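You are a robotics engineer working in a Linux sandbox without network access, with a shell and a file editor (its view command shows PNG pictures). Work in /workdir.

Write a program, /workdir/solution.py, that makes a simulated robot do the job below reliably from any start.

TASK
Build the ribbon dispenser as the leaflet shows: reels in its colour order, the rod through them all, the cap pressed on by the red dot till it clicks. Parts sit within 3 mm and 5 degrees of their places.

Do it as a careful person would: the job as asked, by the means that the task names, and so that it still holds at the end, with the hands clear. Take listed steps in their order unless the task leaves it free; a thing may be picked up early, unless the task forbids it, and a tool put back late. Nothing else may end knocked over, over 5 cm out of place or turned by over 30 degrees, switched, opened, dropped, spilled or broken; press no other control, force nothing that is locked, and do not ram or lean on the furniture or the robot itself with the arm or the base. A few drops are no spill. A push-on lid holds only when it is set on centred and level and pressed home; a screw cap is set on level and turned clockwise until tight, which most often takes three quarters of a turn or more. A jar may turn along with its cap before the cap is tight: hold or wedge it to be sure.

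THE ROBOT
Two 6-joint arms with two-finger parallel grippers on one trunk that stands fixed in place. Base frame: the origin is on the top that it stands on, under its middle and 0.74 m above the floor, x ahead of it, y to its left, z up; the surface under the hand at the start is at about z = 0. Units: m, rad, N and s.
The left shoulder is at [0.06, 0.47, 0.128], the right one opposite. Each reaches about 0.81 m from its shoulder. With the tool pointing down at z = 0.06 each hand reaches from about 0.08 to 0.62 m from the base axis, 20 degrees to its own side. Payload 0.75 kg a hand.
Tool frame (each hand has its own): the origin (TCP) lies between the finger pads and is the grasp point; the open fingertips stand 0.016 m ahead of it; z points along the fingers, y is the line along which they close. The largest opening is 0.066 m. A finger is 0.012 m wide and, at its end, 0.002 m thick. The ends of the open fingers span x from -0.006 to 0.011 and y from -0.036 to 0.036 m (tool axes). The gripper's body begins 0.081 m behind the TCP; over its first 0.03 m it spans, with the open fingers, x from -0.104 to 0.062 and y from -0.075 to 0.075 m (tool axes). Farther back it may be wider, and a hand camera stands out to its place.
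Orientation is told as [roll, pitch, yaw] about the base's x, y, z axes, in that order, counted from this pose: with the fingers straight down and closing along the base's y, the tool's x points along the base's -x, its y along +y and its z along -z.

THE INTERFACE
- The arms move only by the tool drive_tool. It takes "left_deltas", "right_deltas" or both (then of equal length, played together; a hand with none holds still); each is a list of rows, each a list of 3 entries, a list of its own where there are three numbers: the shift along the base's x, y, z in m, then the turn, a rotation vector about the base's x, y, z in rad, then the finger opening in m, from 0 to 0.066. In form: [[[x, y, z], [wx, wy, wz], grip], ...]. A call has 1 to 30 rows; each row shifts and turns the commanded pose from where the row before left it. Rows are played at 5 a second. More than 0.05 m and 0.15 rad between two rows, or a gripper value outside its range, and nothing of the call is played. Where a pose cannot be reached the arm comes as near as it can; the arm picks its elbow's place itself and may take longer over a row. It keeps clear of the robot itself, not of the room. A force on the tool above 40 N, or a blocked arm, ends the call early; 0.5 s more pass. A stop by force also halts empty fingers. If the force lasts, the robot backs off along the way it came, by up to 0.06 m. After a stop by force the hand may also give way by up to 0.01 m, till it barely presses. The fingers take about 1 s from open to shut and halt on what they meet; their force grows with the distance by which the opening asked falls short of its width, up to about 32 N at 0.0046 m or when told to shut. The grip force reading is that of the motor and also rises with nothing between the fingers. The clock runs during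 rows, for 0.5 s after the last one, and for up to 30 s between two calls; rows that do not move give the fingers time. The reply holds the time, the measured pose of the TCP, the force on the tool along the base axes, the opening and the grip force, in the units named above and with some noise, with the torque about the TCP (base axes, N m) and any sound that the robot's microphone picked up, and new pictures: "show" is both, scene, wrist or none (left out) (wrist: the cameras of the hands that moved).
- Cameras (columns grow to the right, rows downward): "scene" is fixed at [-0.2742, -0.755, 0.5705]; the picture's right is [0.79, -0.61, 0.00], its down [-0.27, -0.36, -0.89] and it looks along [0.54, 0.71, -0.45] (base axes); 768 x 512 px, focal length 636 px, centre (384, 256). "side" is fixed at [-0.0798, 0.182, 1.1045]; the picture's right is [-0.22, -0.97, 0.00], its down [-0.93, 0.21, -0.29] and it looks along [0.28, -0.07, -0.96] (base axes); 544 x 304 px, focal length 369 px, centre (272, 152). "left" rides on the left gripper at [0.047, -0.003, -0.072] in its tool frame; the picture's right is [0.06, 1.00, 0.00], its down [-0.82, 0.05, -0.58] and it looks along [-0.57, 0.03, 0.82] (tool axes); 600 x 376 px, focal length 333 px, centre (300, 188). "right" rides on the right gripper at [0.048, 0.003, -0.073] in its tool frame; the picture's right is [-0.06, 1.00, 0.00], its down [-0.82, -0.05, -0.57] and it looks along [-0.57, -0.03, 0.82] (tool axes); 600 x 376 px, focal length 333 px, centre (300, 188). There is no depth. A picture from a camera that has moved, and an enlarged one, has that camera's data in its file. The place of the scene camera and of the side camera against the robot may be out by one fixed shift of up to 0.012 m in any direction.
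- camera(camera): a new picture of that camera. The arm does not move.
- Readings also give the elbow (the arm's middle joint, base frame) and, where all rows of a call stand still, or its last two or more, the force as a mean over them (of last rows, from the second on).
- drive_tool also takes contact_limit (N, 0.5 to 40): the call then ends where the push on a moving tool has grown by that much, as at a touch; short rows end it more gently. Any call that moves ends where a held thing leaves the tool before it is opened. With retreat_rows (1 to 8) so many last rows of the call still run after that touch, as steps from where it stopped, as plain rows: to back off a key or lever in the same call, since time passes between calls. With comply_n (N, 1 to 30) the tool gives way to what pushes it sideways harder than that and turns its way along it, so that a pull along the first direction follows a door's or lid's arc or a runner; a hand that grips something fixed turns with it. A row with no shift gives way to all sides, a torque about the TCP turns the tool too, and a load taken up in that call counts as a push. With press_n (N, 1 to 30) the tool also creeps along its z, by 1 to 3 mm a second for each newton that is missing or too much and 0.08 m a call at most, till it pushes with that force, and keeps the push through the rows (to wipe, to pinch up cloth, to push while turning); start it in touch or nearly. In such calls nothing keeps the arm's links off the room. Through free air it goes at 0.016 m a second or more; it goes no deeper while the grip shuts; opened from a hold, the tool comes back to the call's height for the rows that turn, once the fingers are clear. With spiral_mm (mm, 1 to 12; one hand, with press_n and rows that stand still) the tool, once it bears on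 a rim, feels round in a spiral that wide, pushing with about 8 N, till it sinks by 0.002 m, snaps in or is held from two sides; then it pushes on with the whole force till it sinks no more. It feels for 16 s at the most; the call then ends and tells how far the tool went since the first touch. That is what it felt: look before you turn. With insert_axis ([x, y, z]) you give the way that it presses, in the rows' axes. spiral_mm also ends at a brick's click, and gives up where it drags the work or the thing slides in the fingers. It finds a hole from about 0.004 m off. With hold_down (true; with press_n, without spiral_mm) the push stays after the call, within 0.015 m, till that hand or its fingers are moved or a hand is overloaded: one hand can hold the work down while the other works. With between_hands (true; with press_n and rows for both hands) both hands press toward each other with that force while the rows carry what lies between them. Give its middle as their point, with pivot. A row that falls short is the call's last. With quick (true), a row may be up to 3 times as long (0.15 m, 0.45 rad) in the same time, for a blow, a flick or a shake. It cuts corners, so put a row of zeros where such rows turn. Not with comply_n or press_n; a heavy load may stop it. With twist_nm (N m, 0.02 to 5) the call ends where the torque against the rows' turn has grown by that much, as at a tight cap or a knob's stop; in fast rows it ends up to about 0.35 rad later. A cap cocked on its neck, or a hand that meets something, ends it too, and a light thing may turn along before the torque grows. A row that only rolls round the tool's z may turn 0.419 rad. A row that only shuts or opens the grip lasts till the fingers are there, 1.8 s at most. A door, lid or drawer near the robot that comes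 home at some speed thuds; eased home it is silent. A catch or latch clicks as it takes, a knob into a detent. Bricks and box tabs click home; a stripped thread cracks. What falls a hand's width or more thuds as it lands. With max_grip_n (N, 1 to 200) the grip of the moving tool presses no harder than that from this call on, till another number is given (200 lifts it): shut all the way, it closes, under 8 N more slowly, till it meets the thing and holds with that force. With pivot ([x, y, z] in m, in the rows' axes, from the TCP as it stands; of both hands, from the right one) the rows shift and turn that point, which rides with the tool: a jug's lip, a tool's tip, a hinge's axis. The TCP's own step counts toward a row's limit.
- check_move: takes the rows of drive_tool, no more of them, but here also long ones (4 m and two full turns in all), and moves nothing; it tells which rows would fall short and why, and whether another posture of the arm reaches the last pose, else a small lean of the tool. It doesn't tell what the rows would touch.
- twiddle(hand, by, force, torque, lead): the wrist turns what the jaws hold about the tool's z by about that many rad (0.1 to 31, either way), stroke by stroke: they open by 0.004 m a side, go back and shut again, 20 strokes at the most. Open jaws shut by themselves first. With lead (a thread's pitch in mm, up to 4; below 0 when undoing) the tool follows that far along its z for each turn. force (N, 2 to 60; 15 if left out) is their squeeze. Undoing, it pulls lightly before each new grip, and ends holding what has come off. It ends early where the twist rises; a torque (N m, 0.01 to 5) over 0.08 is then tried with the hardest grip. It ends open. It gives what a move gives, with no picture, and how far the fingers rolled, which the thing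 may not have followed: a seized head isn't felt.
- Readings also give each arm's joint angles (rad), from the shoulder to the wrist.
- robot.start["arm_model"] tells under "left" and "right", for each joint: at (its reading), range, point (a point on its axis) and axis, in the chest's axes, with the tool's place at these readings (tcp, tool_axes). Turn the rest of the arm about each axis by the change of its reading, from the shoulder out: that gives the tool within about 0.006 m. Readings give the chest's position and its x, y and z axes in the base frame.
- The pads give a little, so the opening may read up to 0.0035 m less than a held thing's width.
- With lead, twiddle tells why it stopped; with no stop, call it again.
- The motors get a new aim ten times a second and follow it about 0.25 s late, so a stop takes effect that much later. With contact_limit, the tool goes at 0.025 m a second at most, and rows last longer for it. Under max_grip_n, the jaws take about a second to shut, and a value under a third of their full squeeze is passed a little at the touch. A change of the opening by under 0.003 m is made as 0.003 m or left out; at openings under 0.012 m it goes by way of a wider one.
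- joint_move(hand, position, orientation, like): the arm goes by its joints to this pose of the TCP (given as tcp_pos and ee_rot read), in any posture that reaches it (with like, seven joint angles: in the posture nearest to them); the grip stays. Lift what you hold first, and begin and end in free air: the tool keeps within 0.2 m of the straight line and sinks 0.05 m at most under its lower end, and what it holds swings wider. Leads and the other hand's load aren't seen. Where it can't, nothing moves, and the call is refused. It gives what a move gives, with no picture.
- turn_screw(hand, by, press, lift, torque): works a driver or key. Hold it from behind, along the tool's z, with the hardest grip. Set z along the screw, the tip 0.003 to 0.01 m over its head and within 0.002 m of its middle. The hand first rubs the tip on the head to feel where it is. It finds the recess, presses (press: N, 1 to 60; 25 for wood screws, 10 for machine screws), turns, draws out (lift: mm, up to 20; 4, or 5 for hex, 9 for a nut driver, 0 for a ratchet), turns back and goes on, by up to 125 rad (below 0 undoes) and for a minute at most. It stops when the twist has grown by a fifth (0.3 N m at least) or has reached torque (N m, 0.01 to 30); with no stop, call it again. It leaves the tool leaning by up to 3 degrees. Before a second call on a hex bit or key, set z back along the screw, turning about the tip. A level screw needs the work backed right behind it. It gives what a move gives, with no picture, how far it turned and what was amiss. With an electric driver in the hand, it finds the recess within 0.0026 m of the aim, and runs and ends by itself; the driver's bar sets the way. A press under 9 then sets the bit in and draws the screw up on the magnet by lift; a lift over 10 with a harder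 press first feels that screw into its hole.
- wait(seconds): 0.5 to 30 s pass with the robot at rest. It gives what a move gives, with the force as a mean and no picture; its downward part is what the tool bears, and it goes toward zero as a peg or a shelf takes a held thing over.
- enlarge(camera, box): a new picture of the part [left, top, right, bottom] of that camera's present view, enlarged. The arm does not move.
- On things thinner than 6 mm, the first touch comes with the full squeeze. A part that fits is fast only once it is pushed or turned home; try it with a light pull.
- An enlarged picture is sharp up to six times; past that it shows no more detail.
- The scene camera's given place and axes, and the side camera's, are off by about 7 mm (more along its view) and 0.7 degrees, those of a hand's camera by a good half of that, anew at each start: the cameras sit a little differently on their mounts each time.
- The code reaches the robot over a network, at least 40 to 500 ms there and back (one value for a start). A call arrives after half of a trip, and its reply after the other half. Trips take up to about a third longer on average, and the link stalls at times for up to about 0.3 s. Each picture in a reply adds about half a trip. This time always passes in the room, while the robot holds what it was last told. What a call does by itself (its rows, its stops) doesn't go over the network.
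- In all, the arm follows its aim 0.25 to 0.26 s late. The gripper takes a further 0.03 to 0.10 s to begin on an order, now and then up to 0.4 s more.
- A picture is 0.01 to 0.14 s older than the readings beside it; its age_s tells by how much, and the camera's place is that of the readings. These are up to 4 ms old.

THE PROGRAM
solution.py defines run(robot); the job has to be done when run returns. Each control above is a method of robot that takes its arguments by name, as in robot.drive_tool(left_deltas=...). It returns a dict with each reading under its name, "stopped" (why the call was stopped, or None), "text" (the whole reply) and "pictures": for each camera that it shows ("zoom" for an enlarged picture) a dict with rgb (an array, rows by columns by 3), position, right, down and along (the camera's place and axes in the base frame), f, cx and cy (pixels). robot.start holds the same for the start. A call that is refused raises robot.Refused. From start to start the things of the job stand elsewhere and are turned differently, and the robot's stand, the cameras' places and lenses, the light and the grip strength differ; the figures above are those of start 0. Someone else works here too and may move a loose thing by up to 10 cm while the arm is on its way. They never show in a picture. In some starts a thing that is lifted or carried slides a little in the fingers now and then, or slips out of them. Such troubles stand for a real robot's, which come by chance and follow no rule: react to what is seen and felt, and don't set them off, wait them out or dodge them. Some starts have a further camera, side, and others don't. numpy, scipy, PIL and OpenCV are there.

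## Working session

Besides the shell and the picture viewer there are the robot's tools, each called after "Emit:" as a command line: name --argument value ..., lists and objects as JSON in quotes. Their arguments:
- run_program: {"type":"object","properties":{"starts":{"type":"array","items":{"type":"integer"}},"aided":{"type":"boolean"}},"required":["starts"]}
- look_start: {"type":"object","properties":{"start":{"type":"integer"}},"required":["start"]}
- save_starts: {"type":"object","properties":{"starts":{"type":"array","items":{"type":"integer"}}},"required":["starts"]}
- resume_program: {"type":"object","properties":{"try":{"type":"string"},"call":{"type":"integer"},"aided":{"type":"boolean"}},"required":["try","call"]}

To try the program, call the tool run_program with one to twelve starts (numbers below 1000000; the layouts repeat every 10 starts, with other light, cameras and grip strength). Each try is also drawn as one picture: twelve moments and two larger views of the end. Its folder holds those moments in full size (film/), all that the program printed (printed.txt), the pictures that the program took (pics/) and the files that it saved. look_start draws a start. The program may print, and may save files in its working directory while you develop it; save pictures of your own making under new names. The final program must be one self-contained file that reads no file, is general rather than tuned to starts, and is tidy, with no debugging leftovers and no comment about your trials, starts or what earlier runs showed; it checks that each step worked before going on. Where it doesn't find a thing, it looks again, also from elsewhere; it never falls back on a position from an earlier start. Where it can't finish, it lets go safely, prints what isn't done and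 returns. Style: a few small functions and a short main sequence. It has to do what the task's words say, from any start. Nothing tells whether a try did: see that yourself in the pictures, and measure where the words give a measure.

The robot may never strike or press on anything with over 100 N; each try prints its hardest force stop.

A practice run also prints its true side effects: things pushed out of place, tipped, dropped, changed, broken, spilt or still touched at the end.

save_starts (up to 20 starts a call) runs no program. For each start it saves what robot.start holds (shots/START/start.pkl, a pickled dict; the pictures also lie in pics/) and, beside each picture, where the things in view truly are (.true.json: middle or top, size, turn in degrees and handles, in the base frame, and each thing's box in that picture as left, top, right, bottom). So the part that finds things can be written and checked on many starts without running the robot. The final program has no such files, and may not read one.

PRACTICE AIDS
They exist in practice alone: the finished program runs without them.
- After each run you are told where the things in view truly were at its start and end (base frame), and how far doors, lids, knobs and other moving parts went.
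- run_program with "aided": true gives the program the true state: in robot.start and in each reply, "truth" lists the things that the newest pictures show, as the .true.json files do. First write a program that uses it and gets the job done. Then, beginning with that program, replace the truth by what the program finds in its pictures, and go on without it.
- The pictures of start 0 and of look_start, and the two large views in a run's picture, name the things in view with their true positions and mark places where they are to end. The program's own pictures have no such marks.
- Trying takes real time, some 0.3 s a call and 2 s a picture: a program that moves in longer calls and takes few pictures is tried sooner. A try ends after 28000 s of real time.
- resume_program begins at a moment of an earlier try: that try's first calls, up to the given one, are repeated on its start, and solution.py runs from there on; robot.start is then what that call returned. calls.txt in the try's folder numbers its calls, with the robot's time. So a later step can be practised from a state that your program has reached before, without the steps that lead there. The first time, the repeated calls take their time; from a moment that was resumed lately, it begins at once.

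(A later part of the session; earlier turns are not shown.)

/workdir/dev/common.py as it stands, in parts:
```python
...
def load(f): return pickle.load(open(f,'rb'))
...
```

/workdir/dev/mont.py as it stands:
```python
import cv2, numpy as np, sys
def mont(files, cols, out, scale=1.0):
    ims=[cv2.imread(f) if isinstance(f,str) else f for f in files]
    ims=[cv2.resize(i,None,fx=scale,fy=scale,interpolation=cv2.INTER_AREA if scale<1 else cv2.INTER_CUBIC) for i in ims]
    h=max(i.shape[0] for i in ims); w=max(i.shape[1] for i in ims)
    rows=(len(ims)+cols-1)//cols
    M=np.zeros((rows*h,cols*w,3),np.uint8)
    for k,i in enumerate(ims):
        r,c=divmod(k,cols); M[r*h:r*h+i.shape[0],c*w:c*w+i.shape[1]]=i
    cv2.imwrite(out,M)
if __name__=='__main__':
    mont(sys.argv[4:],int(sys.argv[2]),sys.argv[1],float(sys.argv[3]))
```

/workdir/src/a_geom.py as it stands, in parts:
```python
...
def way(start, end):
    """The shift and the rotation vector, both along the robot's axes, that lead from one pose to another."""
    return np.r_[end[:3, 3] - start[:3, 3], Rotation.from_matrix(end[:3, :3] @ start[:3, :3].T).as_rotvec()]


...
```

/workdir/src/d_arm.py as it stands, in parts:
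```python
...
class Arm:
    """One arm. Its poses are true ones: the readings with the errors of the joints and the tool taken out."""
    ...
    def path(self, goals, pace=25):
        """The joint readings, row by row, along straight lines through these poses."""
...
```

```bash
cd /workdir; cat src/g_job.py dev/z_debug.py dev/common.py dev/show.py
```

```text
# ---------------------------------------------------------------- looking for things

MIDDLE, OUTER, INNER, NEAR = (180, 260, -10), (240, 380, -22), (240, 250, -22), (70, 270, -22)
LOOKOUTS = [MIDDLE, INNER, NEAR, OUTER, (290, 200, -12), (110, 160, -15)]


def lookout(arm, x, y, lean):
    """A pose high on the arm's own side, from which its camera looks down and toward the other side."""
    side = 1 if arm.side == "left" else -1
    return tool_pose((x, side * y, 290), -90 * side, lean)


def park(arm):
    travel(arm, lookout(arm, 250, 440, 0))


def travel(arm, goal, height=135):
    """Go up, across and down to the goal."""
    start = arm.at
    over = [pose(Z * max(0, height - end[2, 3])) @ end for end in (start, goal)]
    arm.move(*over)
    arm.settle(goal, within=1.5)


def mount_camera(arm, view):
    """Find where the camera sits on the hand, from the open fingers in its picture."""
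    shape, slack = finger_shape(arm.opening), (4, 4, 5, 0.4, 0.4, 0.4)
    fingers = max((fitted(view, shape, arm.at, (), slack, start=view.pose @ shift(*place) @ inv(view.pose) @ arm.at)
                   for place in itertools.product((-6, -2, 2, 6), (-6, -2, 2, 6), (-5, 5))), key=merit)
    note("mount", view, [fingers], ())
    if fingers.match > 0.85:
        arm.eye = inv(fingers.pose) @ view.pose
        view.pose = arm.at @ arm.eye
    return fingers.match > 0.85


def find_base(bench, arm):
    mounted = False
    for place in LOOKOUTS:
        travel(arm, lookout(arm, *place))
        view = arm.look()
        mounted = mounted or mount_camera(arm, view)
        covers = bench.covers(arm, but=[BASE])
        base = search(view, BASE, "pale", pose(), covers, tilt=4)
        note("base", view, [base] if base else [], covers)
        if mounted and base and base.match > 0.85 and base.seen > 200:
            bench.learn(arm, base)
            for x, lean in ((170, 5), (110, 25)):
                travel(arm, bench.base @ hold_pose(arm, (x if arm is bench.right else -x, 10, 150), lean))
                bench.watch(arm, slack=5)
            return
    raise Trouble("the base is not found")


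def hold_pose(arm, place, lean):
    """The tool on a part: the fingers close across the rod's line, and the camera is on the arm's own side."""
    return tool_pose(place, 180 if arm.side == "right" else 0, lean)


def upright(found):
    """A part that is the same both ways round, turned so that its x points to the robot's right."""
    return found @ turn(Z, 180) if found[1, 0] > 0 else found


def recognise(bench, arm, view, part):
    covers = bench.covers(arm, but=[part])
    if part in (bench.rod, bench.bar):
        shape, place = (ROD_REST, shift(-85.5, 0, 24)) if part is bench.rod else (BOARD, shift(65, 0, 24))
        rest = search(view, shape, "dark", pose(), covers)
        note("rest", view, [rest] if rest else [], covers)
        if not rest or rest.match < 0.7:
            return None
        body = max((fitted(view, part.shape, rest.pose @ turn(Z, yaw) @ place, covers, (3, 2, 1, 1, 1, 2))
                    for yaw in ((0, 180) if part is bench.rod else (0,))), key=merit)
    else:
        body = search(view, part.shape, part.colour, shift(z=part.height), covers)
    note(part.name, view, [body] if body else [], covers)
    if body and body.match > 0.7 and body.seen > 25:
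        return body.pose if part is bench.rod else upright(body.pose)
    return None


def find(bench, arm, parts, first):
    for place in sorted(LOOKOUTS, key=lambda place: place != first):
        travel(arm, lookout(arm, *place))
        view = arm.look()
        for part in parts:
            part.pose = recognise(bench, arm, view, part) if part.pose is None else part.pose
        if all(part.pose is not None for part in parts):
            return
    raise Trouble(f"the {next(part.name for part in parts if part.pose is None)} is not found")


# ---------------------------------------------------------------- handling

def choose_hold(bench, arm, part, place, leans):
    for lean in leans:
        hold = hold_pose(arm, place, lean)
        pick, put = part.pose @ hold, bench.base @ part.seat @ hold
        if arm.reaches(pick @ shift(z=-60), shift(z=-8) @ pick @ shift(x=8), shift(z=60) @ put, put @ shift(x=-15)):
            say("lean", lean)
            return hold
    raise Trouble(f"the {part.name} is out of reach")


def pick(bench, arm, part, place, leans, width):
    arm.grip = OPEN
    hold = choose_hold(bench, arm, part, place, leans)
    for _ in range(4):
        before = part.pose
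        travel(arm, part.pose @ hold @ shift(z=-60))
        view, covers = arm.look(), bench.covers(arm, but=[part])
        body = polished(view, fitted(view, part.shape, part.pose, covers, (5, 5, 3, 1, 1, 4), (16, 10, 5, 3)), covers)
        note("pick " + part.name, view, [body], covers)
        if body.match < 0.6:
            raise Trouble(f"the {part.name} is not where it was")
        part.pose = body.pose
        if np.all(np.less(gap(before, part.pose), (8, 5))):
            break
    arm.grip = min(OPEN, width + 20)
    arm.settle(part.pose @ hold @ shift(z=-40), within=1)
    arm.settle(part.pose @ hold, pace=12, within=0.7)
    arm.fingers(0)
    say("grip", arm.opening, arm.reply[arm.side + "_gripper_force"], tw(inv(part.pose @ hold) @ arm.at))
    if not width - 7 < arm.opening < width + 3:
        raise Trouble(f"the {part.name} is not in the fingers")
    part.hand, part.in_hand = arm, inv(hold)
    arm.move(shift(z=25) @ arm.at, pace=8, free=False)


def aim_for(bench, part, offset):
    return bench.base @ pose(offset) @ part.seat @ inv(part.in_hand)


def off_seat(bench, part):
    return twist(inv(bench.base @ part.seat) @ bench.where(part)) / RADIANS


def line_up(bench, part, offset, within):
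    """Bring the held part to this offset from its seat, and correct by what the camera sees."""
    for _ in range(4):
        part.hand.settle(aim_for(bench, part, offset), within=within / 2, pace=12)
        bench.watch(part.hand)
        miss = off_seat(bench, part) - np.r_[offset, 0, 0, 0]
        say("line up", part.name, offset, miss, "in hand", tw(part.in_hand))
        if np.abs(miss).max() < within:
            return


def let_go(bench, part, opening=OPEN, back=60):
    arm = part.hand
    part.on_base, part.hand = inv(bench.base) @ bench.where(part), None
    arm.fingers(opening)
    arm.move(arm.at @ shift(z=-back), pace=15, free=False)
    arm.grip = OPEN
    arm.move(arm.at @ shift(z=-10))
    bench.watch(arm)
    say("placed", part.name, off_seat(bench, part))


# ---------------------------------------------------------------- the steps of the leaflet

def fit_cheek(bench, cheek):
    arm, outward = bench.right, np.sign(cheek.seat[0, 3])
    pick(bench, arm, cheek, (0, 0, -3), (20, 25, 30, 15, 35, 10, 0), 56)
    travel(arm, aim_for(bench, cheek, (2 * outward, 0, 30)))
    bench.watch(arm)
    line_up(bench, cheek, (outward, 0, 22), 1.5)
    line_up(bench, cheek, (0, 0, 12), 0.35)
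    for attempt in range(5):
        arm.move(aim_for(bench, cheek, (0, 0, 6)), pace=3, free=False)
        say("down", off_seat(bench, cheek), arm.reply["right_force"])
        bench.watch(arm)
        say("seen", off_seat(bench, cheek))
        if off_seat(bench, cheek)[2] < 8:
            break
        line_up(bench, cheek, (0, 0, 12), 0.25)
    else:
        arm.send([arm.aim] * 3, press_n=6, spiral_mm=3, insert_axis=[0, 0, -1])
        say(arm.reply["text"])
        arm.aim = arm.joints
    for _ in range(3):
        arm.move(aim_for(bench, cheek, (0, 0, -1)), pace=3, free=False)
        say("home", off_seat(bench, cheek), arm.reply["right_force"])
    let_go(bench, cheek)


def set_reel(bench, reel):
    arm, inward = bench.left, -6 * np.sign(reel.seat[0, 3]) * (abs(reel.seat[0, 3]) > 40)
    pick(bench, arm, reel, (0, 0, 3), (20, 25, 15, 30, 10, 35, 0), 55)
    travel(arm, aim_for(bench, reel, (inward, 0, 70)))
    bench.watch(arm)
    line_up(bench, reel, (inward, 0, 14), 2.5)
    arm.settle(aim_for(bench, reel, (0, 0, 10)))
    arm.settle(aim_for(bench, reel, (0, 0, 1.5)), pace=5)
    arm.move(aim_for(bench, reel, (0, 0, -0.5)), free=False)
    say("down", off_seat(bench, reel))
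    let_go(bench, reel)


def slide(bench, part, start, end, stride=15):
    for x in np.linspace(start, end, int(abs(end - start) / stride) + 2)[1:]:
        for _ in range(2):
            part.hand.move(aim_for(bench, part, (x, 0, 0)), pace=6, free=False)
        say("slide", x, off_seat(bench, part), part.hand.reply[part.hand.side + "_force"])


def thread_rod(bench):
    arm, rod = bench.left, bench.rod
    find(bench, arm, [rod], NEAR)
    pick(bench, arm, rod, (55, 0, 4), (15, 20, 10, 5, 0), 8)
    travel(arm, aim_for(bench, rod, (-205, 0, 0)), height=100)
    bench.watch(arm)
    line_up(bench, rod, (-193, 0, 0), 1)
    slide(bench, rod, -193, -160)
    bench.watch(arm)
    slide(bench, rod, -160, -78)
    let_go(bench, rod, 30)
    hold = hold_pose(arm, (-15, 0, 0), 20)
    travel(arm, bench.where(rod) @ hold @ shift(z=-50), height=100)
    bench.watch(arm)
    say("rod", off_seat(bench, rod))
    arm.grip = 40
    arm.settle(bench.where(rod) @ hold, pace=12)
    arm.fingers(0)
    rod.hand, rod.in_hand = arm, inv(arm.at) @ bench.where(rod)
    bench.watch(arm)
    say("rod", off_seat(bench, rod))
    slide(bench, rod, -78, -35)
    bench.watch(arm)
    slide(bench, rod, -35, -0.5, 8)
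    bench.watch(arm)


def press_cap(bench):
    arm, cap = bench.right, bench.cap
    find(bench, arm, [cap], NEAR)
    pick(bench, arm, cap, (15, 0, 8), (20, 15, 10, 5, 0, -5), 22)
    travel(arm, aim_for(bench, cap, (30, 0, 0)), height=110)
    bench.watch(arm)
    line_up(bench, cap, (19, 0, 0), 0.8)
    slide(bench, cap, 19, 8, 6)
    for step in range(16):
        for part, x in ((cap, -1), (bench.rod, 1)):
            off = off_seat(bench, part)[0]
            part.hand.move(aim_for(bench, part, (off + x * min(2 + 1.5 * step, 25), 0, 0)), pace=6, free=False)
            say("press", part.name, off_seat(bench, part), part.hand.reply[part.hand.side + "_force"],
                {k: v for k, v in part.hand.reply.items() if "sound" in k or "heard" in k})
            if "click" in part.hand.reply["text"]:
                say(part.hand.reply["text"])
                break
        else:
            continue
        break
    for part in (cap, bench.rod):
        part.hand.move(part.hand.at, free=False)
    bench.watch(arm)
    let_go(bench, cap, 40)
    let_go(bench, bench.rod, 40)


def lay_bar(bench):
    arm, bar = bench.right, bench.bar
    find(bench, arm, [bar], OUTER)
    pick(bench, arm, bar, (0, 0, 14), (5, 0, 10, -5), 18)
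    travel(arm, aim_for(bench, bar, (0, -4, 45)))
    bench.watch(arm)
    line_up(bench, bar, (0, 0, 17), 0.6)
    for _ in range(2):
        arm.move(aim_for(bench, bar, (0, 0, 6)), pace=3, free=False)
        say("down", off_seat(bench, bar))
    bench.watch(arm)
    let_go(bench, bar, 21)


def run(robot):
    bench = Bench(robot)
    try:
        park(bench.right)
        find_base(bench, bench.left)
        park(bench.left)
        find_base(bench, bench.right)
        find(bench, bench.right, bench.cheeks, OUTER)
        first, second = sorted((cheek.pose for cheek in bench.cheeks), key=lambda at: at[1, 3])
        bench.cheeks[0].pose, bench.cheeks[1].pose = first, second
        for cheek in bench.cheeks:
            fit_cheek(bench, cheek)
        park(bench.right)
        find(bench, bench.left, bench.reels, OUTER)
        for reel in bench.reels[::-1]:
            set_reel(bench, reel)
        thread_rod(bench)
        press_cap(bench)
        park(bench.left)
        lay_bar(bench)
        park(bench.right)
    except Trouble as trouble:
        print("Not done:", trouble)


import pickle as _pickle, time as _time
np.set_printoptions(precision=2, suppress=True, linewidth=200)
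_S = dict(n=0, calls=0, t=0, moves=[])
def tw(T): return twist(T) / RADIANS
def say(*a): print(f"[c{_S['calls']} t{_S['t']:.0f}]", *[round(float(x), 2) if isinstance(x, float) else x for x in a], flush=True)
def _name(shape):
    return next((k for k, v in globals().items() if v is shape and k.isupper()), None)
def _pack(b, bodies):
    d = dict(b.__dict__); d['shape'] = _name(b.shape) or b.shape; d['carrier'] = bodies.index(b.carrier) if b.carrier in bodies else None
    if not isinstance(d['shape'], str): d['shape'] = dict(b.shape.__dict__)
    return d
def note(label, view, bodies, covers):
    _S['n'] += 1; bodies = list(bodies)
    say(f"#{_S['n']}", label, [f"{_name(b.shape)} {b.match:.2f}/{b.seen:.0f}" + (f" {tw(inv(b.guess) @ b.pose).round(1)}" if i == 0 or b.carrier is None else "") for i, b in enumerate(bodies)])
    _pickle.dump(dict(label=label, jpg=cv2.imencode('.png', view.rgb)[1], f=view.f, centre=view.centre, pose=view.pose, bodies=[_pack(b, bodies) for b in bodies], covers=[_pack(b, []) for b in covers], truth=_S.get('truth')), open(f"n{_S['n']:03d}.pkl", 'wb'))
class _Spy:
    def __init__(self, robot): self._r = robot; self.start = robot.start; self.Refused = robot.Refused
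    def __getattr__(self, name):
        f = getattr(self._r, name)
        def call(**kw):
            r = f(**kw); _S['calls'] += 1; _S['t'] = r.get('time_s', _S['t'])
            if r.get('truth'): _S['truth'] = r['truth']
            extra = {k: v for k, v in r.items() if not k.startswith(('left_', 'right_', 'chest', 'left joints', 'right joints')) and k not in ('text', 'pictures', 'truth', 'time_s') and v}
            if extra and name != 'check_move': say('  <<', name, extra)
            return r
        return call
_move = Arm.move
def _logged(self, *goals, **kw):
    q0, band = self.joints, self.band
    _move(self, *goals, **kw)
    _S['moves'].append(dict(side=self.side, call=_S['calls'], q0=q0, q=self.joints, goal=goals[-1], at=self.at, band=band, kw=kw, aim=self.aim, err=self.errors, force=self.reply[self.side + '_force']))
Arm.move = _logged
_run = run
def run(robot):
    try: _run(_Spy(robot))
    finally: _pickle.dump(_S['moves'], open('moves.pkl', 'wb'))
import sys,pickle,glob,os
sys.path.insert(0,'/workdir/dev')
from mont import mont
for _f in sorted(glob.glob('/workdir/src/[a-y]_*.py')): exec(compile(open(_f).read(),_f,'exec'),globals())
np.set_printoptions(precision=2,suppress=True,linewidth=190)
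def load(f): return pickle.load(open(f,'rb'))
def note(*a): pass
say=print
def campose(p):
    R=np.c_[p['right'],p['down'],p['along']]; u,_,v=np.linalg.svd(R); return pose(np.array(p['position'])*1e3,u@v)
def tw(T): return twist(T)/RADIANS
def overlay(view,bodies,covers=(),scale=1,label=''):
    im=cv2.resize(np.ascontiguousarray(view.rgb[...,::-1]),None,fx=scale,fy=scale,interpolation=cv2.INTER_CUBIC)
    for b in bodies:
        t=Trace(view,b,[*bodies,*covers],3)
        if not len(t.points): continue
        m,w=t.misses(1.0)
        for p,ww in zip(t.pixels,w):
            q=((p+0.5)*scale-0.5)*16
            cv2.circle(im,(int(q[0]),int(q[1])),8,(0,255,0) if ww>0.15 else (255,0,255),-1,cv2.LINE_AA,4)
    cv2.putText(im,label,(3,14),0,0.5,(0,255,255),1)
    return im
def unpack(d):
    b=Body(None,None); b.__dict__.update(d)
    if isinstance(d['shape'],str): b.name=d['shape']; b.shape=globals()[d['shape']]
    else: b.name='?'; b.shape=Shape(); b.shape.__dict__.update(d['shape'])
    return b
def rundir(r): return r if os.path.isdir(r) else sorted(glob.glob(f'/workdir/runs/{r}*'))[-1]
def getnote(run,n):
    d=load(f'{rundir(run)}/n{int(n):03d}.pkl')
    v=View(dict(rgb=cv2.imdecode(d['jpg'],1),f=d['f'],cx=d['centre'][0]+.5,cy=d['centre'][1]+.5),d['pose'])
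    B=[unpack(b) for b in d['bodies']]
    for b in B: b.carrier=None if b.carrier is None else B[b.carrier]
    return v,B,[unpack(b) for b in d['covers']],d
"""show.py run cols scale n n n-n ...   (suffix r: raw picture)"""
from common import *
run,cols,scale=sys.argv[1],int(sys.argv[2]),float(sys.argv[3]); ims=[]
for a in sys.argv[4:]:
    r=run
    if ':' in a: r,a=a.split(':')
    raw=a.endswith('r'); a=a.rstrip('r'); lo,hi=(a.split('-')*2)[:2]
    for n in range(int(lo),int(hi)+1):
        if not os.path.exists(f'{rundir(r)}/n{n:03d}.pkl'): continue
        v,B,C,d=getnote(r,n); ims.append(overlay(v,[] if raw else B,C,max(scale,1),f"{r if r!=run else ''} {n} {d['label']} "+' '.join(f'{b.match:.2f}' for b in B)))
mont(ims,cols,'/workdir/dev/m1.png',min(scale,1))
```

```bash
cd /workdir; ls runs; cat runs/008_start4/printed.txt | cut -c1-230 | head -150; ls runs/008_start4 | head -20; sed -n 1,30p runs/008_start4/calls.txt | cut -c1-250
```

```text
002_start4
003_start4
004_start4
005_start2
005_start5
005_start8
006_start4
007_start4
007_start8
008_start4
008_start8
[c9 t21] #1 mount ['None 1.00/130 [-2.9  3.1 -3.6  0.3  0.2  0.2]']
[c9 t21] #2 base ['BASE 0.97/299 [ -1.1 -14.8  -9.6   3.8   0.9  -3.5]']
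[c14 t33] #3 watch ['BASE 0.97/450 [ 0.5  3.7 -1.1 -0.4 -0.   0.1]']
[c17 t38] #4 watch ['BASE 0.97/482 [ 0.1 -0.9  0.   0.1  0.1 -0.1]']
[c28 t63] #5 mount ['None 0.99/130 [ 1.5  1.8  0.3 -0.3  0.3 -0.2]']
[c28 t63] #6 base ['BASE 0.95/342 [-1.3  1.8  0.4  3.1 -0.5 -5.9]']
[c31 t71] #7 watch ['BASE 0.95/465 [-5.1 -3.4  0.7  0.1  0.2  0.1]']
[c35 t78] #8 watch ['BASE 0.94/480 [-1.2 -0.5  1.1  0.1  0.1  0.3]']
[c43 t94] #9 cheek ['CHEEK 0.81/69 [-1.4 -1.6  2.1  0.5  0.1  1.5]']
[c43 t94] #10 cheek ['CHEEK 0.79/72 [ 0.6  1.  -2.6 -0.5 -0.9  1.2]']
[c44 t94] lean 20
[c50 t107] #11 pick cheek ['CHEEK 0.81/198 [-1.7  0.6 -2.3 -0.1  0.   1. ]']
[c60 t127] grip 54.8 28.7 [-0.36 -0.34  0.2   0.15 -0.1   0.21]
[c70 t148] #12 watch ['BASE 0.95/173 [ 1.1  3.8  2.8 -0.3 -0.5 -0.1]', 'CHEEK 0.53/233 [-1.4 -0.1 -0.8  1.7 -3.9 -1.3]']
[c78 t162] #13 watch ['BASE 0.96/177 [ 0.7  0.4 -0.3  0.   0.1 -0.2]', 'CHEEK 0.50/231 [-3.6  0.  -2.1  0.3 -6.3 -0.1]']
[c78 t162] line up cheek (np.float64(-1.0), 0, 22) [-0.37 -0.41  0.04 -0.02 -0.29  0.2 ] in hand [  -1.03    0.     -2.82 -177.27    0.     31.26]
[c86 t176] #14 watch ['BASE 0.95/174 [ 0.3  0.2  0.4  0.  -0.1 -0.1]', 'CHEEK 0.48/223 [-1.3  0.1 -0.7 -1.3 -4.2  0.4]']
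[c86 t176] line up cheek (0, 0, 12) [ 0.2  -0.44  0.29 -0.14  0.03  0.19] in hand [  -1.03    0.     -2.82 -177.27    0.     31.26]
[c94 t190] #15 watch ['BASE 0.96/204 [-0.2 -0.3 -0.1 -0.1 -0.1 -0.1]', 'CHEEK 0.53/227 [-1.6  0.1 -2.5 -0.1 -2.5 -0.3]']
[c94 t190] line up cheek (0, 0, 12) [-0.28  1.01  0.94  0.32  0.25  0.03] in hand [  -1.03    0.     -2.82 -177.27    0.     31.26]
[c102 t204] #16 watch ['BASE 0.96/177 [-0.5 -0.5  0.   0.   0.1 -0.1]', 'CHEEK 0.49/222 [-2.9  0.4 -1.7 -1.  -6.2  0.1]']
[c102 t204] line up cheek (0, 0, 12) [ 0.45 -0.05  0.98  0.02 -0.02 -0.02] in hand [  -1.03    0.     -2.82 -177.27    0.     31.26]
[c110 t218] #17 watch ['BASE 0.95/176 [ 0.6  0.1  0.1 -0.1 -0.1 -0.2]', 'CHEEK 0.47/222 [-2.6  0.3 -1.5 -1.  -5.9  0. ]']
[c110 t218] line up cheek (0, 0, 12) [ 0.25 -0.35  0.89 -0.03 -0.11  0.13] in hand [  -1.03    0.     -2.82 -177.27    0.     31.26]
[c111 t220] down [ 0.14  0.68  7.63  0.2   0.03 -0.21] [-0.1, -1.7, -1.4]
[c112 t220] #18 watch ['BASE 0.96/173 [-0.5  0.7  0.4  0.2 -0.2  0. ]', 'CHEEK 0.43/191 [-1.4  0.1 -1.1 -1.1 -5.8  1.7]']
[c112 t220] seen [ 0.85  0.21  7.52 -0.01  0.27 -0.25]
[c113 t223] home [-0.27 -0.37  3.    0.15  0.26 -0.1 ] [-2.3, -3.5, 0.8]
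[c114 t226] home [-0.77  1.16  2.7   0.    0.61 -0.45] [0.6, 4.9, 4.4]
[c115 t228] home [-0.76  1.16  2.8   0.06  0.6  -0.41] [1.4, 3.5, 2.3]
[c119 t234] #19 watch ['BASE 0.96/126 [-1.6 -0.4 -1.4 -0.1  0.6 -0.6]', 'CHEEK 0.88/154']
[c119 t234] placed cheek [ 0.6   0.85  0.15 -0.15  0.39 -0.63]
[c120 t234] lean 20
[c124 t243] #20 pick cheek ['CHEEK 0.77/196 [-7.4  3.1  2.   0.2  0.4  1.1]']
[c129 t252] #21 pick cheek ['CHEEK 0.74/200 [-0.5 -0.  -0.9  0.4 -0.3 -0.6]']
[c139 t272] grip 54.8 28.6 [-0.2  -0.33 -0.47 -0.08 -0.15 -0.06]
[c143 t280] #22 watch ['BASE 0.98/184 [ 0.6  0.7  0.   0.2 -0.2  0. ]', 'CHEEK 0.84/46', 'CHEEK 0.78/243 [0.7 0.1 0.8 0.2 0.  0.6]']
[c151 t294] #23 watch ['BASE 0.94/174 [ 0.2  0.2  0.  -0.   0.  -0.1]', 'CHEEK 0.98/58', 'CHEEK 0.79/244 [-0.   0.   0.1 -0.5  0.2 -0.4]']
[c151 t294] line up cheek (np.float64(1.0), 0, 22) [ 0.3   0.27  0.5  -0.44  0.11 -0.45] in hand [ -0.67  -0.12  -3.89 177.03  -0.33 -30.87]
[c159 t308] #24 watch ['BASE 0.82/222 [-0.5 -0.1  0.5 -0.1  0.2 -0.1]', 'CHEEK 0.97/80', 'CHEEK 0.78/243 [ 0.1  0.   0.  -0.3 -0.1  0.1]']
[c159 t308] line up cheek (0, 0, 12) [ 0.22  0.35  0.13 -0.16 -0.11  0.15] in hand [ -0.62  -0.12  -3.91 176.72  -0.35 -30.94]
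[c167 t322] #25 watch ['BASE 0.82/220 [-0.1  0.1 -0.2  0.1 -0.  -0. ]', 'CHEEK 0.98/79', 'CHEEK 0.78/244 [ 0. -0.  0.  0.  0.  0.]']
[c167 t322] line up cheek (0, 0, 12) [ 0.24 -0.4   0.12 -0.11 -0.06  0.17] in hand [ -0.61  -0.11  -3.93 176.75  -0.4  -30.92]
[c175 t336] #26 watch ['BASE 0.82/220 [ 0.1 -0.   0.1  0.   0.  -0.2]', 'CHEEK 0.97/81', 'CHEEK 0.77/243 [-0. -0. -0.  0.  0.  0.]']
[c175 t336] line up cheek (0, 0, 12) [ 0.48 -1.01 -0.15 -0.29 -0.02  0.32] in hand [ -0.64  -0.1   -3.91 176.78  -0.42 -30.86]
[c183 t350] #27 watch ['BASE 0.81/221 [-0.5 -0.2 -0.  -0.1  0.1  0.2]', 'CHEEK 0.98/79', 'CHEEK 0.78/244 [-0.   0.  -0.  -0.  -0.1 -0. ]']
[c183 t350] line up cheek (0, 0, 12) [ 0.31 -0.31 -0.07  0.11  0.01 -0.22] in hand [ -0.64  -0.11  -3.89 176.75  -0.34 -31.01]
[c184 t353] down [-0.88  1.2   8.87  0.49 -0.06  0.21] [-2.3, -3.2, -1.0]
[c185 t353] #28 watch ['BASE 0.85/241 [-0.4  0.3 -0.2 -0.2 -0.1 -0.1]', 'CHEEK 0.99/83', 'CHEEK 0.78/216 [-0.1 -0.   0.1  0.4  0.3  0.3]']
[c185 t353] seen [-0.47  0.75  8.97  1.05  0.37  0.61]
[c193 t367] #29 watch ['BASE 0.84/219 [-0.8  0.  -0.2  0.3 -0.  -0. ]', 'CHEEK 0.97/81', 'CHEEK 0.80/244 [ 0.1 -0.  -0.  -0.2 -0.4 -0.4]']
[c193 t367] line up cheek (0, 0, 12) [ 0.04 -0.96  0.34 -0.44 -0.58  0.09] in hand [ -0.65  -0.08  -3.93 176.88  -0.38 -31.22]
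[c201 t381] #30 watch ['BASE 0.81/207 [-1.1  0.3  0.3 -0.1  0.2  0.2]', 'CHEEK 0.98/82', 'CHEEK 0.77/244 [-0.1  0.   0.   0.1  0.2  0.3]']
[c201 t381] line up cheek (0, 0, 12) [ 1.26  0.32 -1.22  0.26 -0.04 -0.2 ] in hand [ -0.74  -0.08  -3.92 177.    -0.81 -30.86]
[c209 t395] #31 watch ['BASE 0.83/215 [-0.5 -0.   0.2  0.1 -0.1 -0. ]', 'CHEEK 0.97/80', 'CHEEK 0.77/243 [ 0.1 -0.  -0.  -0.3 -0.3 -0.3]']
[c209 t395] line up cheek (0, 0, 12) [-0.08 -1.05  0.38 -0.35 -0.24 -0.18] in hand [ -0.66  -0.08  -3.93 176.7   -0.34 -31.29]
[c217 t409] #32 watch ['BASE 0.84/211 [-0.   0.2 -0.1  0.1 -0.  -0.1]', 'CHEEK 0.98/75', 'CHEEK 0.78/243 [-0.  0. -0.  0.  0. -0.]']
[c217 t409] line up cheek (0, 0, 12) [-0.09 -0.18  0.52 -0.05  0.14  0.31] in hand [ -0.66  -0.08  -3.92 176.76  -0.3  -31.24]
[c218 t412] down [-0.09  0.79  7.96  0.12  0.29  0.05] [-1.6, 1.4, 0.0]
[c219 t412] #33 watch ['BASE 0.83/240 [-0.2 -0.2  0.  -0.3  0.1  0.2]', 'CHEEK 0.98/83', 'CHEEK 0.78/215 [-0.1 -0.   0.   0.4  0.4  0.4]']
[c219 t412] seen [-0.01  0.33  8.15  0.9   0.61  0.24]
[c227 t426] #34 watch ['BASE 0.83/217 [-0.9  0.4  0.1  0.1 -0.   0.1]', 'CHEEK 0.96/79', 'CHEEK 0.80/243 [ 0.1  0.  -0.  -0.4 -0.5 -0.4]']
[c227 t426] line up cheek (0, 0, 12) [-0.3   0.99  1.41 -0.48 -0.42 -0.29] in hand [ -0.67  -0.1   -3.92 176.74  -0.27 -31.31]
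[c235 t439] #35 watch ['BASE 0.86/224 [-1.   0.1 -0.2  0.3 -0.   0.2]', 'CHEEK 0.98/79', 'CHEEK 0.78/243 [-0.  -0.   0.   0.2  0.4 -0.1]']
[c235 t439] line up cheek (0, 0, 12) [ 1.81 -0.71  0.18 -0.22  0.49 -0.28] in hand [ -0.73  -0.07  -3.94 177.08  -0.2  -30.69]
[c243 t453] #36 watch ['BASE 0.82/219 [-0.   0.4 -0.  -0.1 -0.  -0.2]', 'CHEEK 0.97/82', 'CHEEK 0.79/244 [ 0.1 -0.  -0.  -0.1 -0.4 -0.1]']
[c243 t453] line up cheek (0, 0, 12) [ 0.29 -0.5  -0.02 -0.02 -0.28  0.26] in hand [ -0.65  -0.06  -3.96 176.88  -0.04 -31.23]
[c251 t468] #37 watch ['BASE 0.82/221 [-0.4 -0.2 -0.1 -0.2  0.  -0. ]', 'CHEEK 0.98/81', 'CHEEK 0.78/243 [-0.1  0.  -0.   0.1  0.1  0.1]']
[c251 t468] line up cheek (0, 0, 12) [ 0.46 -1.28 -0.39  0.17  0.07 -0.12] in hand [ -0.7   -0.06  -3.93 176.94  -0.29 -31.1 ]
[c252 t470] down [-0.25  0.67  7.6   0.08  0.33  0.19] [0.2, 2.2, 0.4]
[c253 t470] #38 watch ['BASE 0.83/240 [-0.2  0.1  0.1 -0.   0.1  0.2]', 'CHEEK 0.99/83', 'CHEEK 0.77/214 [-0.   0.   0.   0.3  0.4  0.3]']
[c253 t470] seen [-0.12  0.36  7.62  0.38  0.64  0.33]
[c254 t473] home [ 0.08 -0.27  0.51 -0.12  0.14  0.32] [-1.8, -2.1, 0.2]
[c255 t475] home [ 0.41 -0.14 -0.38 -0.28  0.15  0.26] [-1.6, -0.8, 0.7]
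[c256 t477] home [ 0.21 -0.18 -0.39 -0.17  0.15  0.34] [1.0, 2.6, -0.5]
[c260 t483] #39 watch ['BASE 0.95/382 [ 0.5 -0.2  0.2  0.1  0.2 -0.2]', 'CHEEK 0.97/76', 'CHEEK 0.76/133']
[c260 t483] placed cheek [-0.37  0.75 -1.01  0.04 -0.83  0.11]
[c268 t501] #40 red reel ['REEL 0.99/126 [  0.3  -1.4  -2.1   0.1  -0.6 -14.5]']
[c268 t501] #41 yellow reel ['REEL 0.95/81 [-2.7 -5.4  2.9 -0.   0.5 22.9]']
[c268 t501] #42 green reel ['REEL 0.99/109 [ -5.8   2.7  -1.6   0.2  -0.5 -14.8]']
[c268 t501] #43 blue reel ['REEL 0.99/124 [-2.7 -1.  -2.1  0.2 -0.   5.2]']
[c269 t501] lean 20
[c275 t517] #44 pick blue reel ['REEL 0.96/363 [-3.   1.3  0.  -0.2  0.  -0.5]']
[c286 t539] grip 53.9 29.4 [ 0.43  0.01  0.01  0.19 -0.12 -0.21]
[c295 t558] #45 watch ['BASE 0.96/200 [ 1.4 -2.   3.8 -0.2 -0.  -0.2]', 'CHEEK 0.00/0', 'CHEEK 1.00/30', 'REEL 0.96/397 [ 0.  -0.   1.5 -0.2 -0.  -0.3]']
[c302 t571] #46 watch ['BASE 0.91/255 [ 0.   0.4 -0.5  0.1 -0.3  0.2]', 'CHEEK 0.00/0', 'CHEEK 0.00/0', 'REEL 0.96/394 [ 0.1  0.   0.2 -0.1  2.   0. ]']
[c302 t571] line up blue reel (np.float64(-6.0), 0, 14) [ 1.35 -0.02  0.51 -0.3   2.3   0.13] in hand [   0.32   -0.01    1.19    0.28 -158.     -0.51]
[c317 t601] down [ 0.3   0.03  0.43 -0.08 -0.35  0.11]
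[c321 t607] #47 watch ['BASE 0.97/206 [ 0.3  0.3 -0.2  0.1  0.3 -0.6]', 'CHEEK 0.00/0', 'CHEEK 0.99/78', 'REEL 0.97/327']
[c321 t607] placed blue reel [-0.74  0.24  0.54 -0.12 -0.01  0.29]
[c322 t607] lean 20
[c331 t625] #48 pick green reel ['REEL 0.95/353 [-0.9  2.9  1.4 -0.1  0.5 -0.7]']
[c341 t646] grip 53.9 28.9 [-0.09 -0.46  0.51 -0.1  -0.03  0.04]
[c350 t663] #49 watch ['BASE 0.98/205 [ 0.  -0.4 -0.2  0.  -0.1  0.3]', 'CHEEK 0.00/0', 'CHEEK 0.00/0', 'REEL 0.95/401 [-0.7  0.   0.9 -0.4  0.  -0.3]', 'REEL 1.00/35']
[c353 t668] #50 watch ['BASE 0.85/196 [-1.2  0.2  0.6  0.1  0.4 -0.1]', 'CHEEK 0.00/0', 'CHEEK 0.90/17', 'REEL 0.96/401 [-0.   0.   0.  -0.1  0.   0. ]', 'REEL 0.00/0']
[c353 t668] line up green reel (np.float64(-0.0), 0, 14) [ 0.47 -0.59 -0.77 -0.21 -0.19  0.02] in hand [   1.38    0.02    1.72    0.24 -159.96   -0.79]
[c368 t698] down [ 0.56  0.67  0.54 -0.01 -0.02  0.15]
[c372 t704] #51 watch ['BASE 0.98/180 [ 1.3 -0.5 -0.3 -0.3 -0.2  0. ]', 'CHEEK 0.00/0', 'CHEEK 0.96/65', 'REEL 0.97/323', 'REEL 0.98/194']
[c372 t704] placed green reel [-0.9   0.15  0.63  0.09 -0.31  0.2 ]
[c373 t704] lean 20
[c382 t724] #52 pick yellow reel ['REEL 0.95/345 [ 0.6  1.7 -4.  -0.   0.6  1.3]']
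[c395 t750] grip 53.9 29.2 [ 0.3   0.31  0.36  0.02 -0.03 -0.15]
[c399 t759] #53 watch ['BASE 0.97/168 [-0.3 -0.3  0.1 -0.1 -0.4  0.4]', 'CHEEK 0.00/0', 'CHEEK 0.00/0', 'REEL 0.94/399 [ 0.2 -0.   1.  -0.  -0.2 -0.3]', 'REEL 0.98/44', 'REEL 0.00/0']
[c407 t774] #54 watch ['BASE 0.84/202 [ 1.   0.3  0.4  0.3 -0.1 -0.4]', 'CHEEK 1.00/20', 'CHEEK 1.00/36', 'REEL 0.96/399 [-0.   0.   0.1 -0.  -0.1  0.1]', 'REEL 1.00/24', 'REEL 0.99/154']
[c407 t774] line up yellow reel (np.float64(0.0), 0, 14) [-1.32 -0.28 -2.76 -0.16  0.13  0.24] in hand [   0.56    0.01    1.9     0.26 -160.29   -0.14]
[c410 t779] #55 watch ['BASE 0.83/197 [-1.3 -0.  -0.6 -0.1  0.5 -0. ]', 'CHEEK 0.23/18', 'CHEEK 1.00/35', 'REEL 0.96/399 [ 0.  -0.  -0.   0.1  0.  -0. ]', 'REEL 0.00/0', 'REEL 1.00/95']
[c410 t779] line up yellow reel (np.float64(0.0), 0, 14) [ 0.41  0.34  1.28  0.35 -0.35  0.03] in hand [   0.55   -0.      1.93    0.33 -160.25   -0.08]
[c425 t808] down [ 0.71 -0.12  0.99 -0.03 -0.24 -0.04]
[c429 t814] #56 watch ['BASE 0.97/187 [ 0.4 -0.1 -0.6 -0.2 -0.2  0.1]', 'CHEEK 0.00/0', 'CHEEK 0.98/40', 'REEL 0.97/320', 'REEL 0.99/190', 'REEL 1.00/155']
[c429 t814] placed yellow reel [ 0.11  0.09  0.78 -0.25 -0.2   0.04]
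[c430 t814] lean 20
[c434 t823] #57 pick red reel ['REEL 0.95/357 [-0.8  2.5  1.8 -0.1  0.5 -1.2]']
[c443 t842] grip 54.2 29.1 [-0.36  0.37 -0.71 -0.08  0.04 -0.12]
[c449 t854] #58 watch ['BASE 0.96/151 [ 0.3 -0.3  0.9 -0.2 -0.4  0.2]', 'CHEEK 1.00/31', 'CHEEK 0.00/0', 'REEL 0.95/401 [-0.5 -0.  -0.4 -0.4 -0.  -0.2]', 'REEL 0.99/58', 'REEL 0.00/0', 'REEL 0.00/0']
[c457 t869] #59 watch ['BASE 0.97/124 [-0.7  0.5 -0.5  0.5  0.4 -0.2]', 'CHEEK 0.88/170', 'CHEEK 0.93/29', 'REEL 0.95/260 [ 0.  -0.   0.  -0.2  0.   0. ]', 'REEL 0.00/0', 'REEL 0.99/132', 'REEL 0.99/143']
[c457 t869] line up red reel (np.float64(6.0), 0, 14) [ 0.28 -0.17 -1.01 -0.45 -0.14  0.3 ] in hand [   1.63   -0.03    3.02    0.05 -160.     -0.81]
[c471 t896] down [ 0.7  -0.26  1.14 -0.02 -0.28 -0.1 ]
[c475 t903] #60 watch ['BASE 0.96/178 [ 1.6 -0.5  0.2 -0.1 -0.3  0.1]', 'CHEEK 0.97/130', 'CHEEK 0.98/33', 'REEL 0.95/221', 'REEL 1.00/191', 'REEL 1.00/155', 'REEL 0.99/133']
[c475 t903] placed red reel [ 0.5   0.24  0.87  0.04 -0.18  0.06]
[c481 t916] #61 rest ['ROD_REST 0.58/145 [11.5  2.6 16.6 -0.1 -0.5  5.1]']
[c486 t926] #62 rest ['ROD_REST 0.69/112 [-9.7 15.6 62.9 -0.4 -0.1  4.9]']
[c491 t936] #63 rest ['ROD_REST 0.64/148 [ 9.7  4.  -7.3  6.2 -0.2  5. ]']
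[c494 t943] #64 rest ['ROD_REST 0.60/125 [15.   2.3  9.1  4.3 -0.3  5.1]']
[c497 t950] #65 rest ['ROD_REST 0.60/136 [ 2.7 -1.8 13.8  1.7 -1.9 -5.6]']
[c503 t962] #66 rest ['ROD_REST 0.62/151 [-21.    2.5  18.6  -1.5   1.   -4.9]']
Not done: the rod is not found
calls.txt
film
film.png
moves.pkl
n001.pkl
n002.pkl
n003.pkl
n004.pkl
n005.pkl
n006.pkl
n007.pkl
n008.pkl
n009.pkl
n010.pkl
n011.pkl
n012.pkl
n013.pkl
n014.pkl
n015.pkl
n016.pkl
1 5.0 s drive_tool
2 6.8 s drive_tool
3 8.7 s drive_tool
4 10.6 s drive_tool
5 12.5 s drive_tool
6 17.6 s drive_tool
7 19.5 s drive_tool
8 21.4 s drive_tool
9 21.8 s camera
10 27.6 s drive_tool
11 29.5 s drive_tool
12 31.4 s drive_tool
13 33.3 s drive_tool
14 33.7 s camera
15 36.6 s drive_tool
16 38.5 s drive_tool
17 38.9 s camera
18 44.6 s drive_tool
19 46.5 s drive_tool
20 48.4 s drive_tool
21 50.3 s drive_tool
22 52.2 s drive_tool
23 54.1 s drive_tool
24 56.0 s drive_tool
25 59.5 s drive_tool
26 61.3 s drive_tool
27 63.2 s drive_tool
28 63.6 s camera
29 68.8 s drive_tool
30 70.7 s drive_tool
```

View /workdir/start0/pics/000_scene.png

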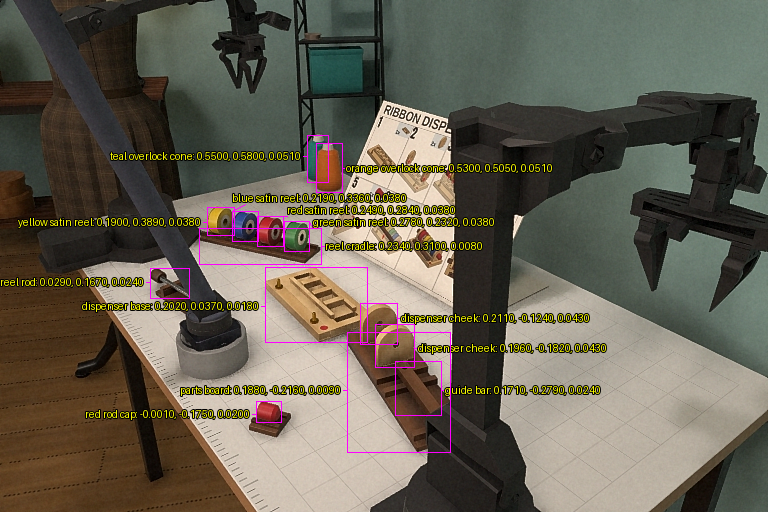

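```bash
cd /workdir/dev; python3 show.py 008_start4 3 1 61-66; python3 - <<'E'
from common import *
M=load('/workdir/runs/008_start4/moves.pkl')
print(len(M))
import types
st=load(glob.glob('/workdir/shots/4/start.pkl')[0])
class R: start=st
A={s:Arm(R,s) for s in ('left','right')}
for m in M:
    if not 70<=m['call']<=112: continue
    a=A[m['side']]; a.errors=m['err']; a.joints=m['q0']
    qg=a.path([m['goal']],1000)[-1]
    print(m['call'],'want',((qg-m['q0'])*1e3).round(1),'got',((m['q']-m['q0'])*1e3).round(1),'band',(m['band']*1e3).round(1),'aim-q',((m['aim']-m['q'])*1e3).round(1), way(m['goal'],m['at'])[:3].round(1))
E
```

```text
425
71 want [-10.2  12.7  -6.9  -2.4   0.3  -4.7] got [-14.5  18.7  -5.3  -2.6   3.6  -7.7] band [ 4.6 23.3  5.1  1.   6.3  3.2] aim-q [ 2.2 -3.  -0.8  0.  -3.3  1.5] [ 1.7 -1.8 -3.8]
72 want [ 4.3 -5.9 -1.6  0.2 -3.3  3. ] got [ 2.5 -2.7 -3.6 -3.3  0.2  5.5] band [ 2.5 20.3  5.9  1.   6.3  1.7] aim-q [ 0.9 -1.6  0.9  3.5 -0.1 -0.7] [ 1.3 -0.6 -1.3]
73 want [ 1.8 -3.3  2.   3.5 -3.5 -2.6] got [ 3.9 -4.1  0.6  1.9 -9.  -7.1] band [ 3.4 22.   5.   1.   6.4  1. ] aim-q [-1.   0.4  0.7  0.8  2.7  0.5] [-0.3  1.5  1.1]
74 want [-2.   0.8  1.4  1.6  5.5  4.5] got [-0.   1.5  6.3 -1.2  5.9  6.7] band [ 2.3 21.5  5.7  1.8  3.7  1. ] aim-q [-1.  -0.3 -0.7  1.4 -0.2  0. ] [-1.  -1.6 -2.1]
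75 want [-2.  -0.7 -5.   2.8 -0.5 -2.2] got [-1.1 -2.5 -6.8  3.7 -3.7  4.8] band [ 3.3 21.2  5.   3.2  3.4  1. ] aim-q [-0.5  0.9  0.  -0.5  3.2 -5. ] [-0.2  1.4  1.8]
76 want [-0.9  1.9  1.8 -0.9  3.2 -7. ] got [-1.   0.6  3.5 -4.9  5.1 -2.4] band [ 3.8 20.3  5.   2.7  3.4  3. ] aim-q [ 0.1  0.6  0.   1.7 -0.9 -0.8] [ 0.4 -1.  -0.1]
77 want [ 0.1  1.3 -1.7  3.9 -1.9 -4.6] got [-0.1  1.7 -2.9  1.1  1.6 -3.5] band [ 3.7 20.9  5.   1.   2.5  3.2] aim-q [ 0.3 -0.2  0.   1.4 -1.8  0. ] [ 0.4 -0.5 -0.1]
79 want [ -2.8   8.4  24.    9.7 -36.1 -11.2] got [ -3.9   9.1  18.6  16.1 -42.4 -19.6] band [ 3.7 20.7  5.   2.4  4.2  3.2] aim-q [ 0.5 -0.4  2.7 -3.8  2.2  6.5] [0.6 2.9 2. ]
80 want [ 1.  -0.7  5.4 -6.3  6.3  8.5] got [ 3.5 -7.3 12.8 -2.4  1.7  5.7] band [ 3.2 20.3  7.7  1.   2.   1.2] aim-q [-1.   3.3 -2.7 -2.   2.3  1.4] [-1.9 -0.6  1.3]
81 want [-2.4  6.6 -7.3 -3.9  4.6  2.7] got [-3.1  1.1 -2.2 -4.5  7.3  0.1] band [ 2.2 17.1  5.   3.   4.3  2.6] aim-q [ 0.   2.7 -2.6  0.3 -1.3  0.6] [-0.1 -1.8  0.9]
82 want [ 0.7  5.5 -5.2  0.6 -2.6  2.6] got [-0.9 11.4 -5.8  0.3 -2.   2.8] band [ 2.2 19.8  7.6  2.7  3.   3.2] aim-q [ 0.8 -3.   0.3  0.1 -0.3 -0.1] [ 0.7 -0.5 -2.9]
83 want [ 1.5 -6.   0.6  0.2 -0.6 -0.1] got [ 1.4 -1.1 -0.3 -3.4 -0.2  2. ] band [ 3.  16.8  7.3  2.8  3.3  3.1] aim-q [ 0.1 -2.4  0.5  3.6 -0.2 -2.1] [ 0.5 -0.3 -2.3]
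84 want [ 0.1 -4.9  0.9  3.6 -0.4 -2.1] got [-0.9 -6.9  4.9  1.4 -1.  -4.3] band [ 3.1 19.2  7.8  2.8  3.5  3.1] aim-q [ 1.1  1.  -2.   0.4  0.6  1.1] [ 0.6 -1.2 -0.3]
85 want [ 1.1  2.1 -4.   2.2  0.6  2.2] got [ 0.5  1.7 -5.9  3.1  6.2 -0.1] band [ 3.1 18.2  5.8  3.2  3.5  2. ] aim-q [ 0.3  0.2  0.8 -0.4 -1.5  1.1] [-0.1 -0.4  0.5]
87 want [ 0.8  0.8 -0.4 -4.4 -2.2  5.9] got [ 0.9 -0.4  0.1 -8.8 -4.  10.7] band [ 3.3 18.4  5.   2.8  2.   3.2] aim-q [-0.1  0.6 -0.4  2.2  0.  -2.8] [0.6 0.  0.4]
88 want [-0.1  1.2 -0.4  4.4  1.7 -4.8] got [-0.3  0.1 -0.6  1.7  1.2 -5.2] band [ 3.3 19.   5.   1.   2.   1.2] aim-q [0.2 0.5 0.1 1.4 0.3 0.2] [0.5 0.  0.5]
89 want [0.2 1.1 0.1 2.7 0.6 0.4] got [-0.   3.2 -2.5  4.8  5.5 -1.6] band [ 3.3 19.5  5.   2.4  2.3  1. ] aim-q [ 0.2 -1.   2.6 -1.  -0.3  2. ] [-0.4 -0.1 -0.4]
90 want [ 0.2 -2.1  2.6 -2.1 -4.9  2. ] got [ -0.9  -1.9   1.    0.5 -11.    1.1] band [ 3.3 18.5  5.   1.3  2.   1. ] aim-q [ 1.1 -0.1  0.8 -1.3  0.   0.4] [0.8 1.6 0.8]
91 want [ 1.1 -0.2  1.6 -2.6  6.   0.8] got [ 1.  -0.6 -0.3 -4.3  9.7  3.7] band [ 3.3 18.6  5.8  2.6  2.   1.4] aim-q [ 0.   0.4  0.9  0.8  0.  -0.4] [ 0.1 -0.1  0.6]
92 want [ 0.   0.4  1.9  1.7 -3.7 -2.9] got [-0.4 -0.9  2.2  3.5 -4.4 -2.9] band [ 3.3 18.6  6.7  1.8  2.   1. ] aim-q [ 0.5  1.3 -0.1 -0.8  0.  -0. ] [0.  0.2 0.7]
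93 want [ 0.5  1.3 -0.3 -1.9  0.7 -0. ] got [ 0.5  1.3 -2.1 -5.2 -1.9  2.3] band [ 3.3 18.6  6.6  1.   2.   1. ] aim-q [-0.1 -0.   1.8  0.   1.3 -2.3] [0.8 0.8 0.6]
95 want [ 0.6  2.3 -1.5  1.7  5.8  1.7] got [-0.  -0.7  2.1  7.1 -2.7 -3.1] band [ 3.3 18.6  6.6  1.   3.3  1. ] aim-q [ 0.3  1.5 -1.8 -1.4  3.6  2.8] [0.  0.8 1. ]
96 want [ 0.7  3.  -3.6 -5.4  8.4  4.8] got [ 1.6  7.1 -7.7 -6.1 11.1  8.2] band [ 3.6 20.   8.4  1.   6.4  3. ] aim-q [-0.5 -2.1  2.1  0.  -1.3 -1.7] [-0.3  0.6 -0.9]
97 want [-0.9 -4.2  4.2  0.7 -2.7 -3.4] got [-3.4 -0.9  5.7  6.6 -8.1 -9.2] band [ 3.1 18.   6.3  1.   5.1  1.3] aim-q [ 0.9 -1.6 -0.8 -1.9  2.7  2. ] [ 0.7  0.3 -1.7]
98 want [ 2.5 -3.2 -1.6 -5.9  5.4  5.7] got [  4.1  -2.   -1.6 -11.2   6.9  11.8] band [ 2.2 19.6  5.5  1.   2.4  1. ] aim-q [ 0.  -0.6  0.   1.3 -0.4 -2.1] [-0.2 -0.4 -0.8]
99 want [-1.6 -1.2  0.1  5.3 -1.5 -6.1] got [-0.9  0.2 -1.6  4.9 -1.1 -7.6] band [ 2.2 20.2  5.5  1.   2.   1. ] aim-q [-0.4 -0.7  1.6  0.2 -0.2  0. ] [-0.2  0.4 -0.2]
100 want [-0.7 -1.4  1.6  0.4 -0.4  1.6] got [ 0.  -7.9  3.5  1.6  1.8 -0.3] band [ 2.6 20.9  5.5  1.2  2.2  1. ] aim-q [-0.4  3.2 -0.5 -1.2 -2.2  1. ] [-0.7 -0.4  2.6]
101 want [-0.7  6.4 -1.9 -1.2 -2.2  1.9] got [ 0.5  3.7 -1.1 -2.9 -1.7  5.8] band [ 3.  17.7  5.   1.2  2.2  2. ] aim-q [-0.6  1.4 -0.4  0.2 -0.3 -1. ] [-0.4 -0.1  1.1]
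103 want [ 0.1  2.6 -0.7  1.2 -2.  -1.2] got [-1.2  3.3 -3.4  2.9  0.1 -6.8] band [ 3.6 19.1  5.4  1.   2.5  1. ] aim-q [ 1.3 -0.3  0.4  0.  -1.1  1.6] [0.5 0.4 0.5]
104 want [ 1.3 -0.7  2.7 -1.7 -2.1  5.6] got [ 0.5 -1.6  3.  -2.3 -3.8  3.8] band [ 3.6 18.7  5.   1.   3.5  1. ] aim-q [0.4 0.5 0.  0.  0.8 0.9] [0.6 0.2 0.5]
105 want [ 0.8  1.  -0.3  0.5  1.6  1.8] got [-1.9  6.2 -2.6  6.4  5.5 -4. ] band [ 4.  18.3  5.   1.   2.7  1.9] aim-q [ 1.4 -2.6  2.2 -1.8 -0.7  3.1] [ 0.4 -0.3 -2. ]
106 want [ 2.7 -5.2  2.2 -5.8 -3.8  5.8] got [ 3.1 -1.4  0.7 -8.2 -5.6 12.4] band [ 5.3 15.6  5.   1.   2.   3.2] aim-q [-0.2 -1.9  0.8  0.   0.  -4.6] [ 0.3  0.4 -1.4]
107 want [-0.4 -3.8  1.5  2.3  1.8 -6.6] got [-0.5 -0.8  0.1  3.4  1.3 -0.8] band [ 5.1 17.6  5.8  1.   2.   1.2] aim-q [ 0.1 -1.5  0.7  0.   0.2 -3.8] [-0.   0.4 -1. ]
108 want [ 0.1 -3.   1.4 -1.1  0.4 -5.8] got [ 0.2 -4.9  0.9 -0.8  3.5 -9.1] band [ 5.1 19.1  6.5  1.   2.2  3.2] aim-q [-0.1  1.   0.2 -0.2 -3.1  1.7] [-0.2 -0.2  1. ]
109 want [-0.1  1.9  0.5 -0.3 -3.1  3.3] got [-0.8  0.4 -1.1 -1.9  3.6  5.2] band [ 5.1 18.1  6.7  1.2  2.2  1.5] aim-q [ 0.8  0.8  1.6  1.6 -3.3 -0.5] [ 0.3 -0.7  0.9]
111 want [ -0.3   9.9   9.4   4.1 -21.1  -4.2] got [ -0.2   6.7   8.9  -1.  -20.7   2.3] band [ 5.1 18.9  6.7  1.2  5.5  1. ] aim-q [-0.1  3.2  0.5  5.2 -0.4 -6.5] [0.7 0.1 1.6]
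```

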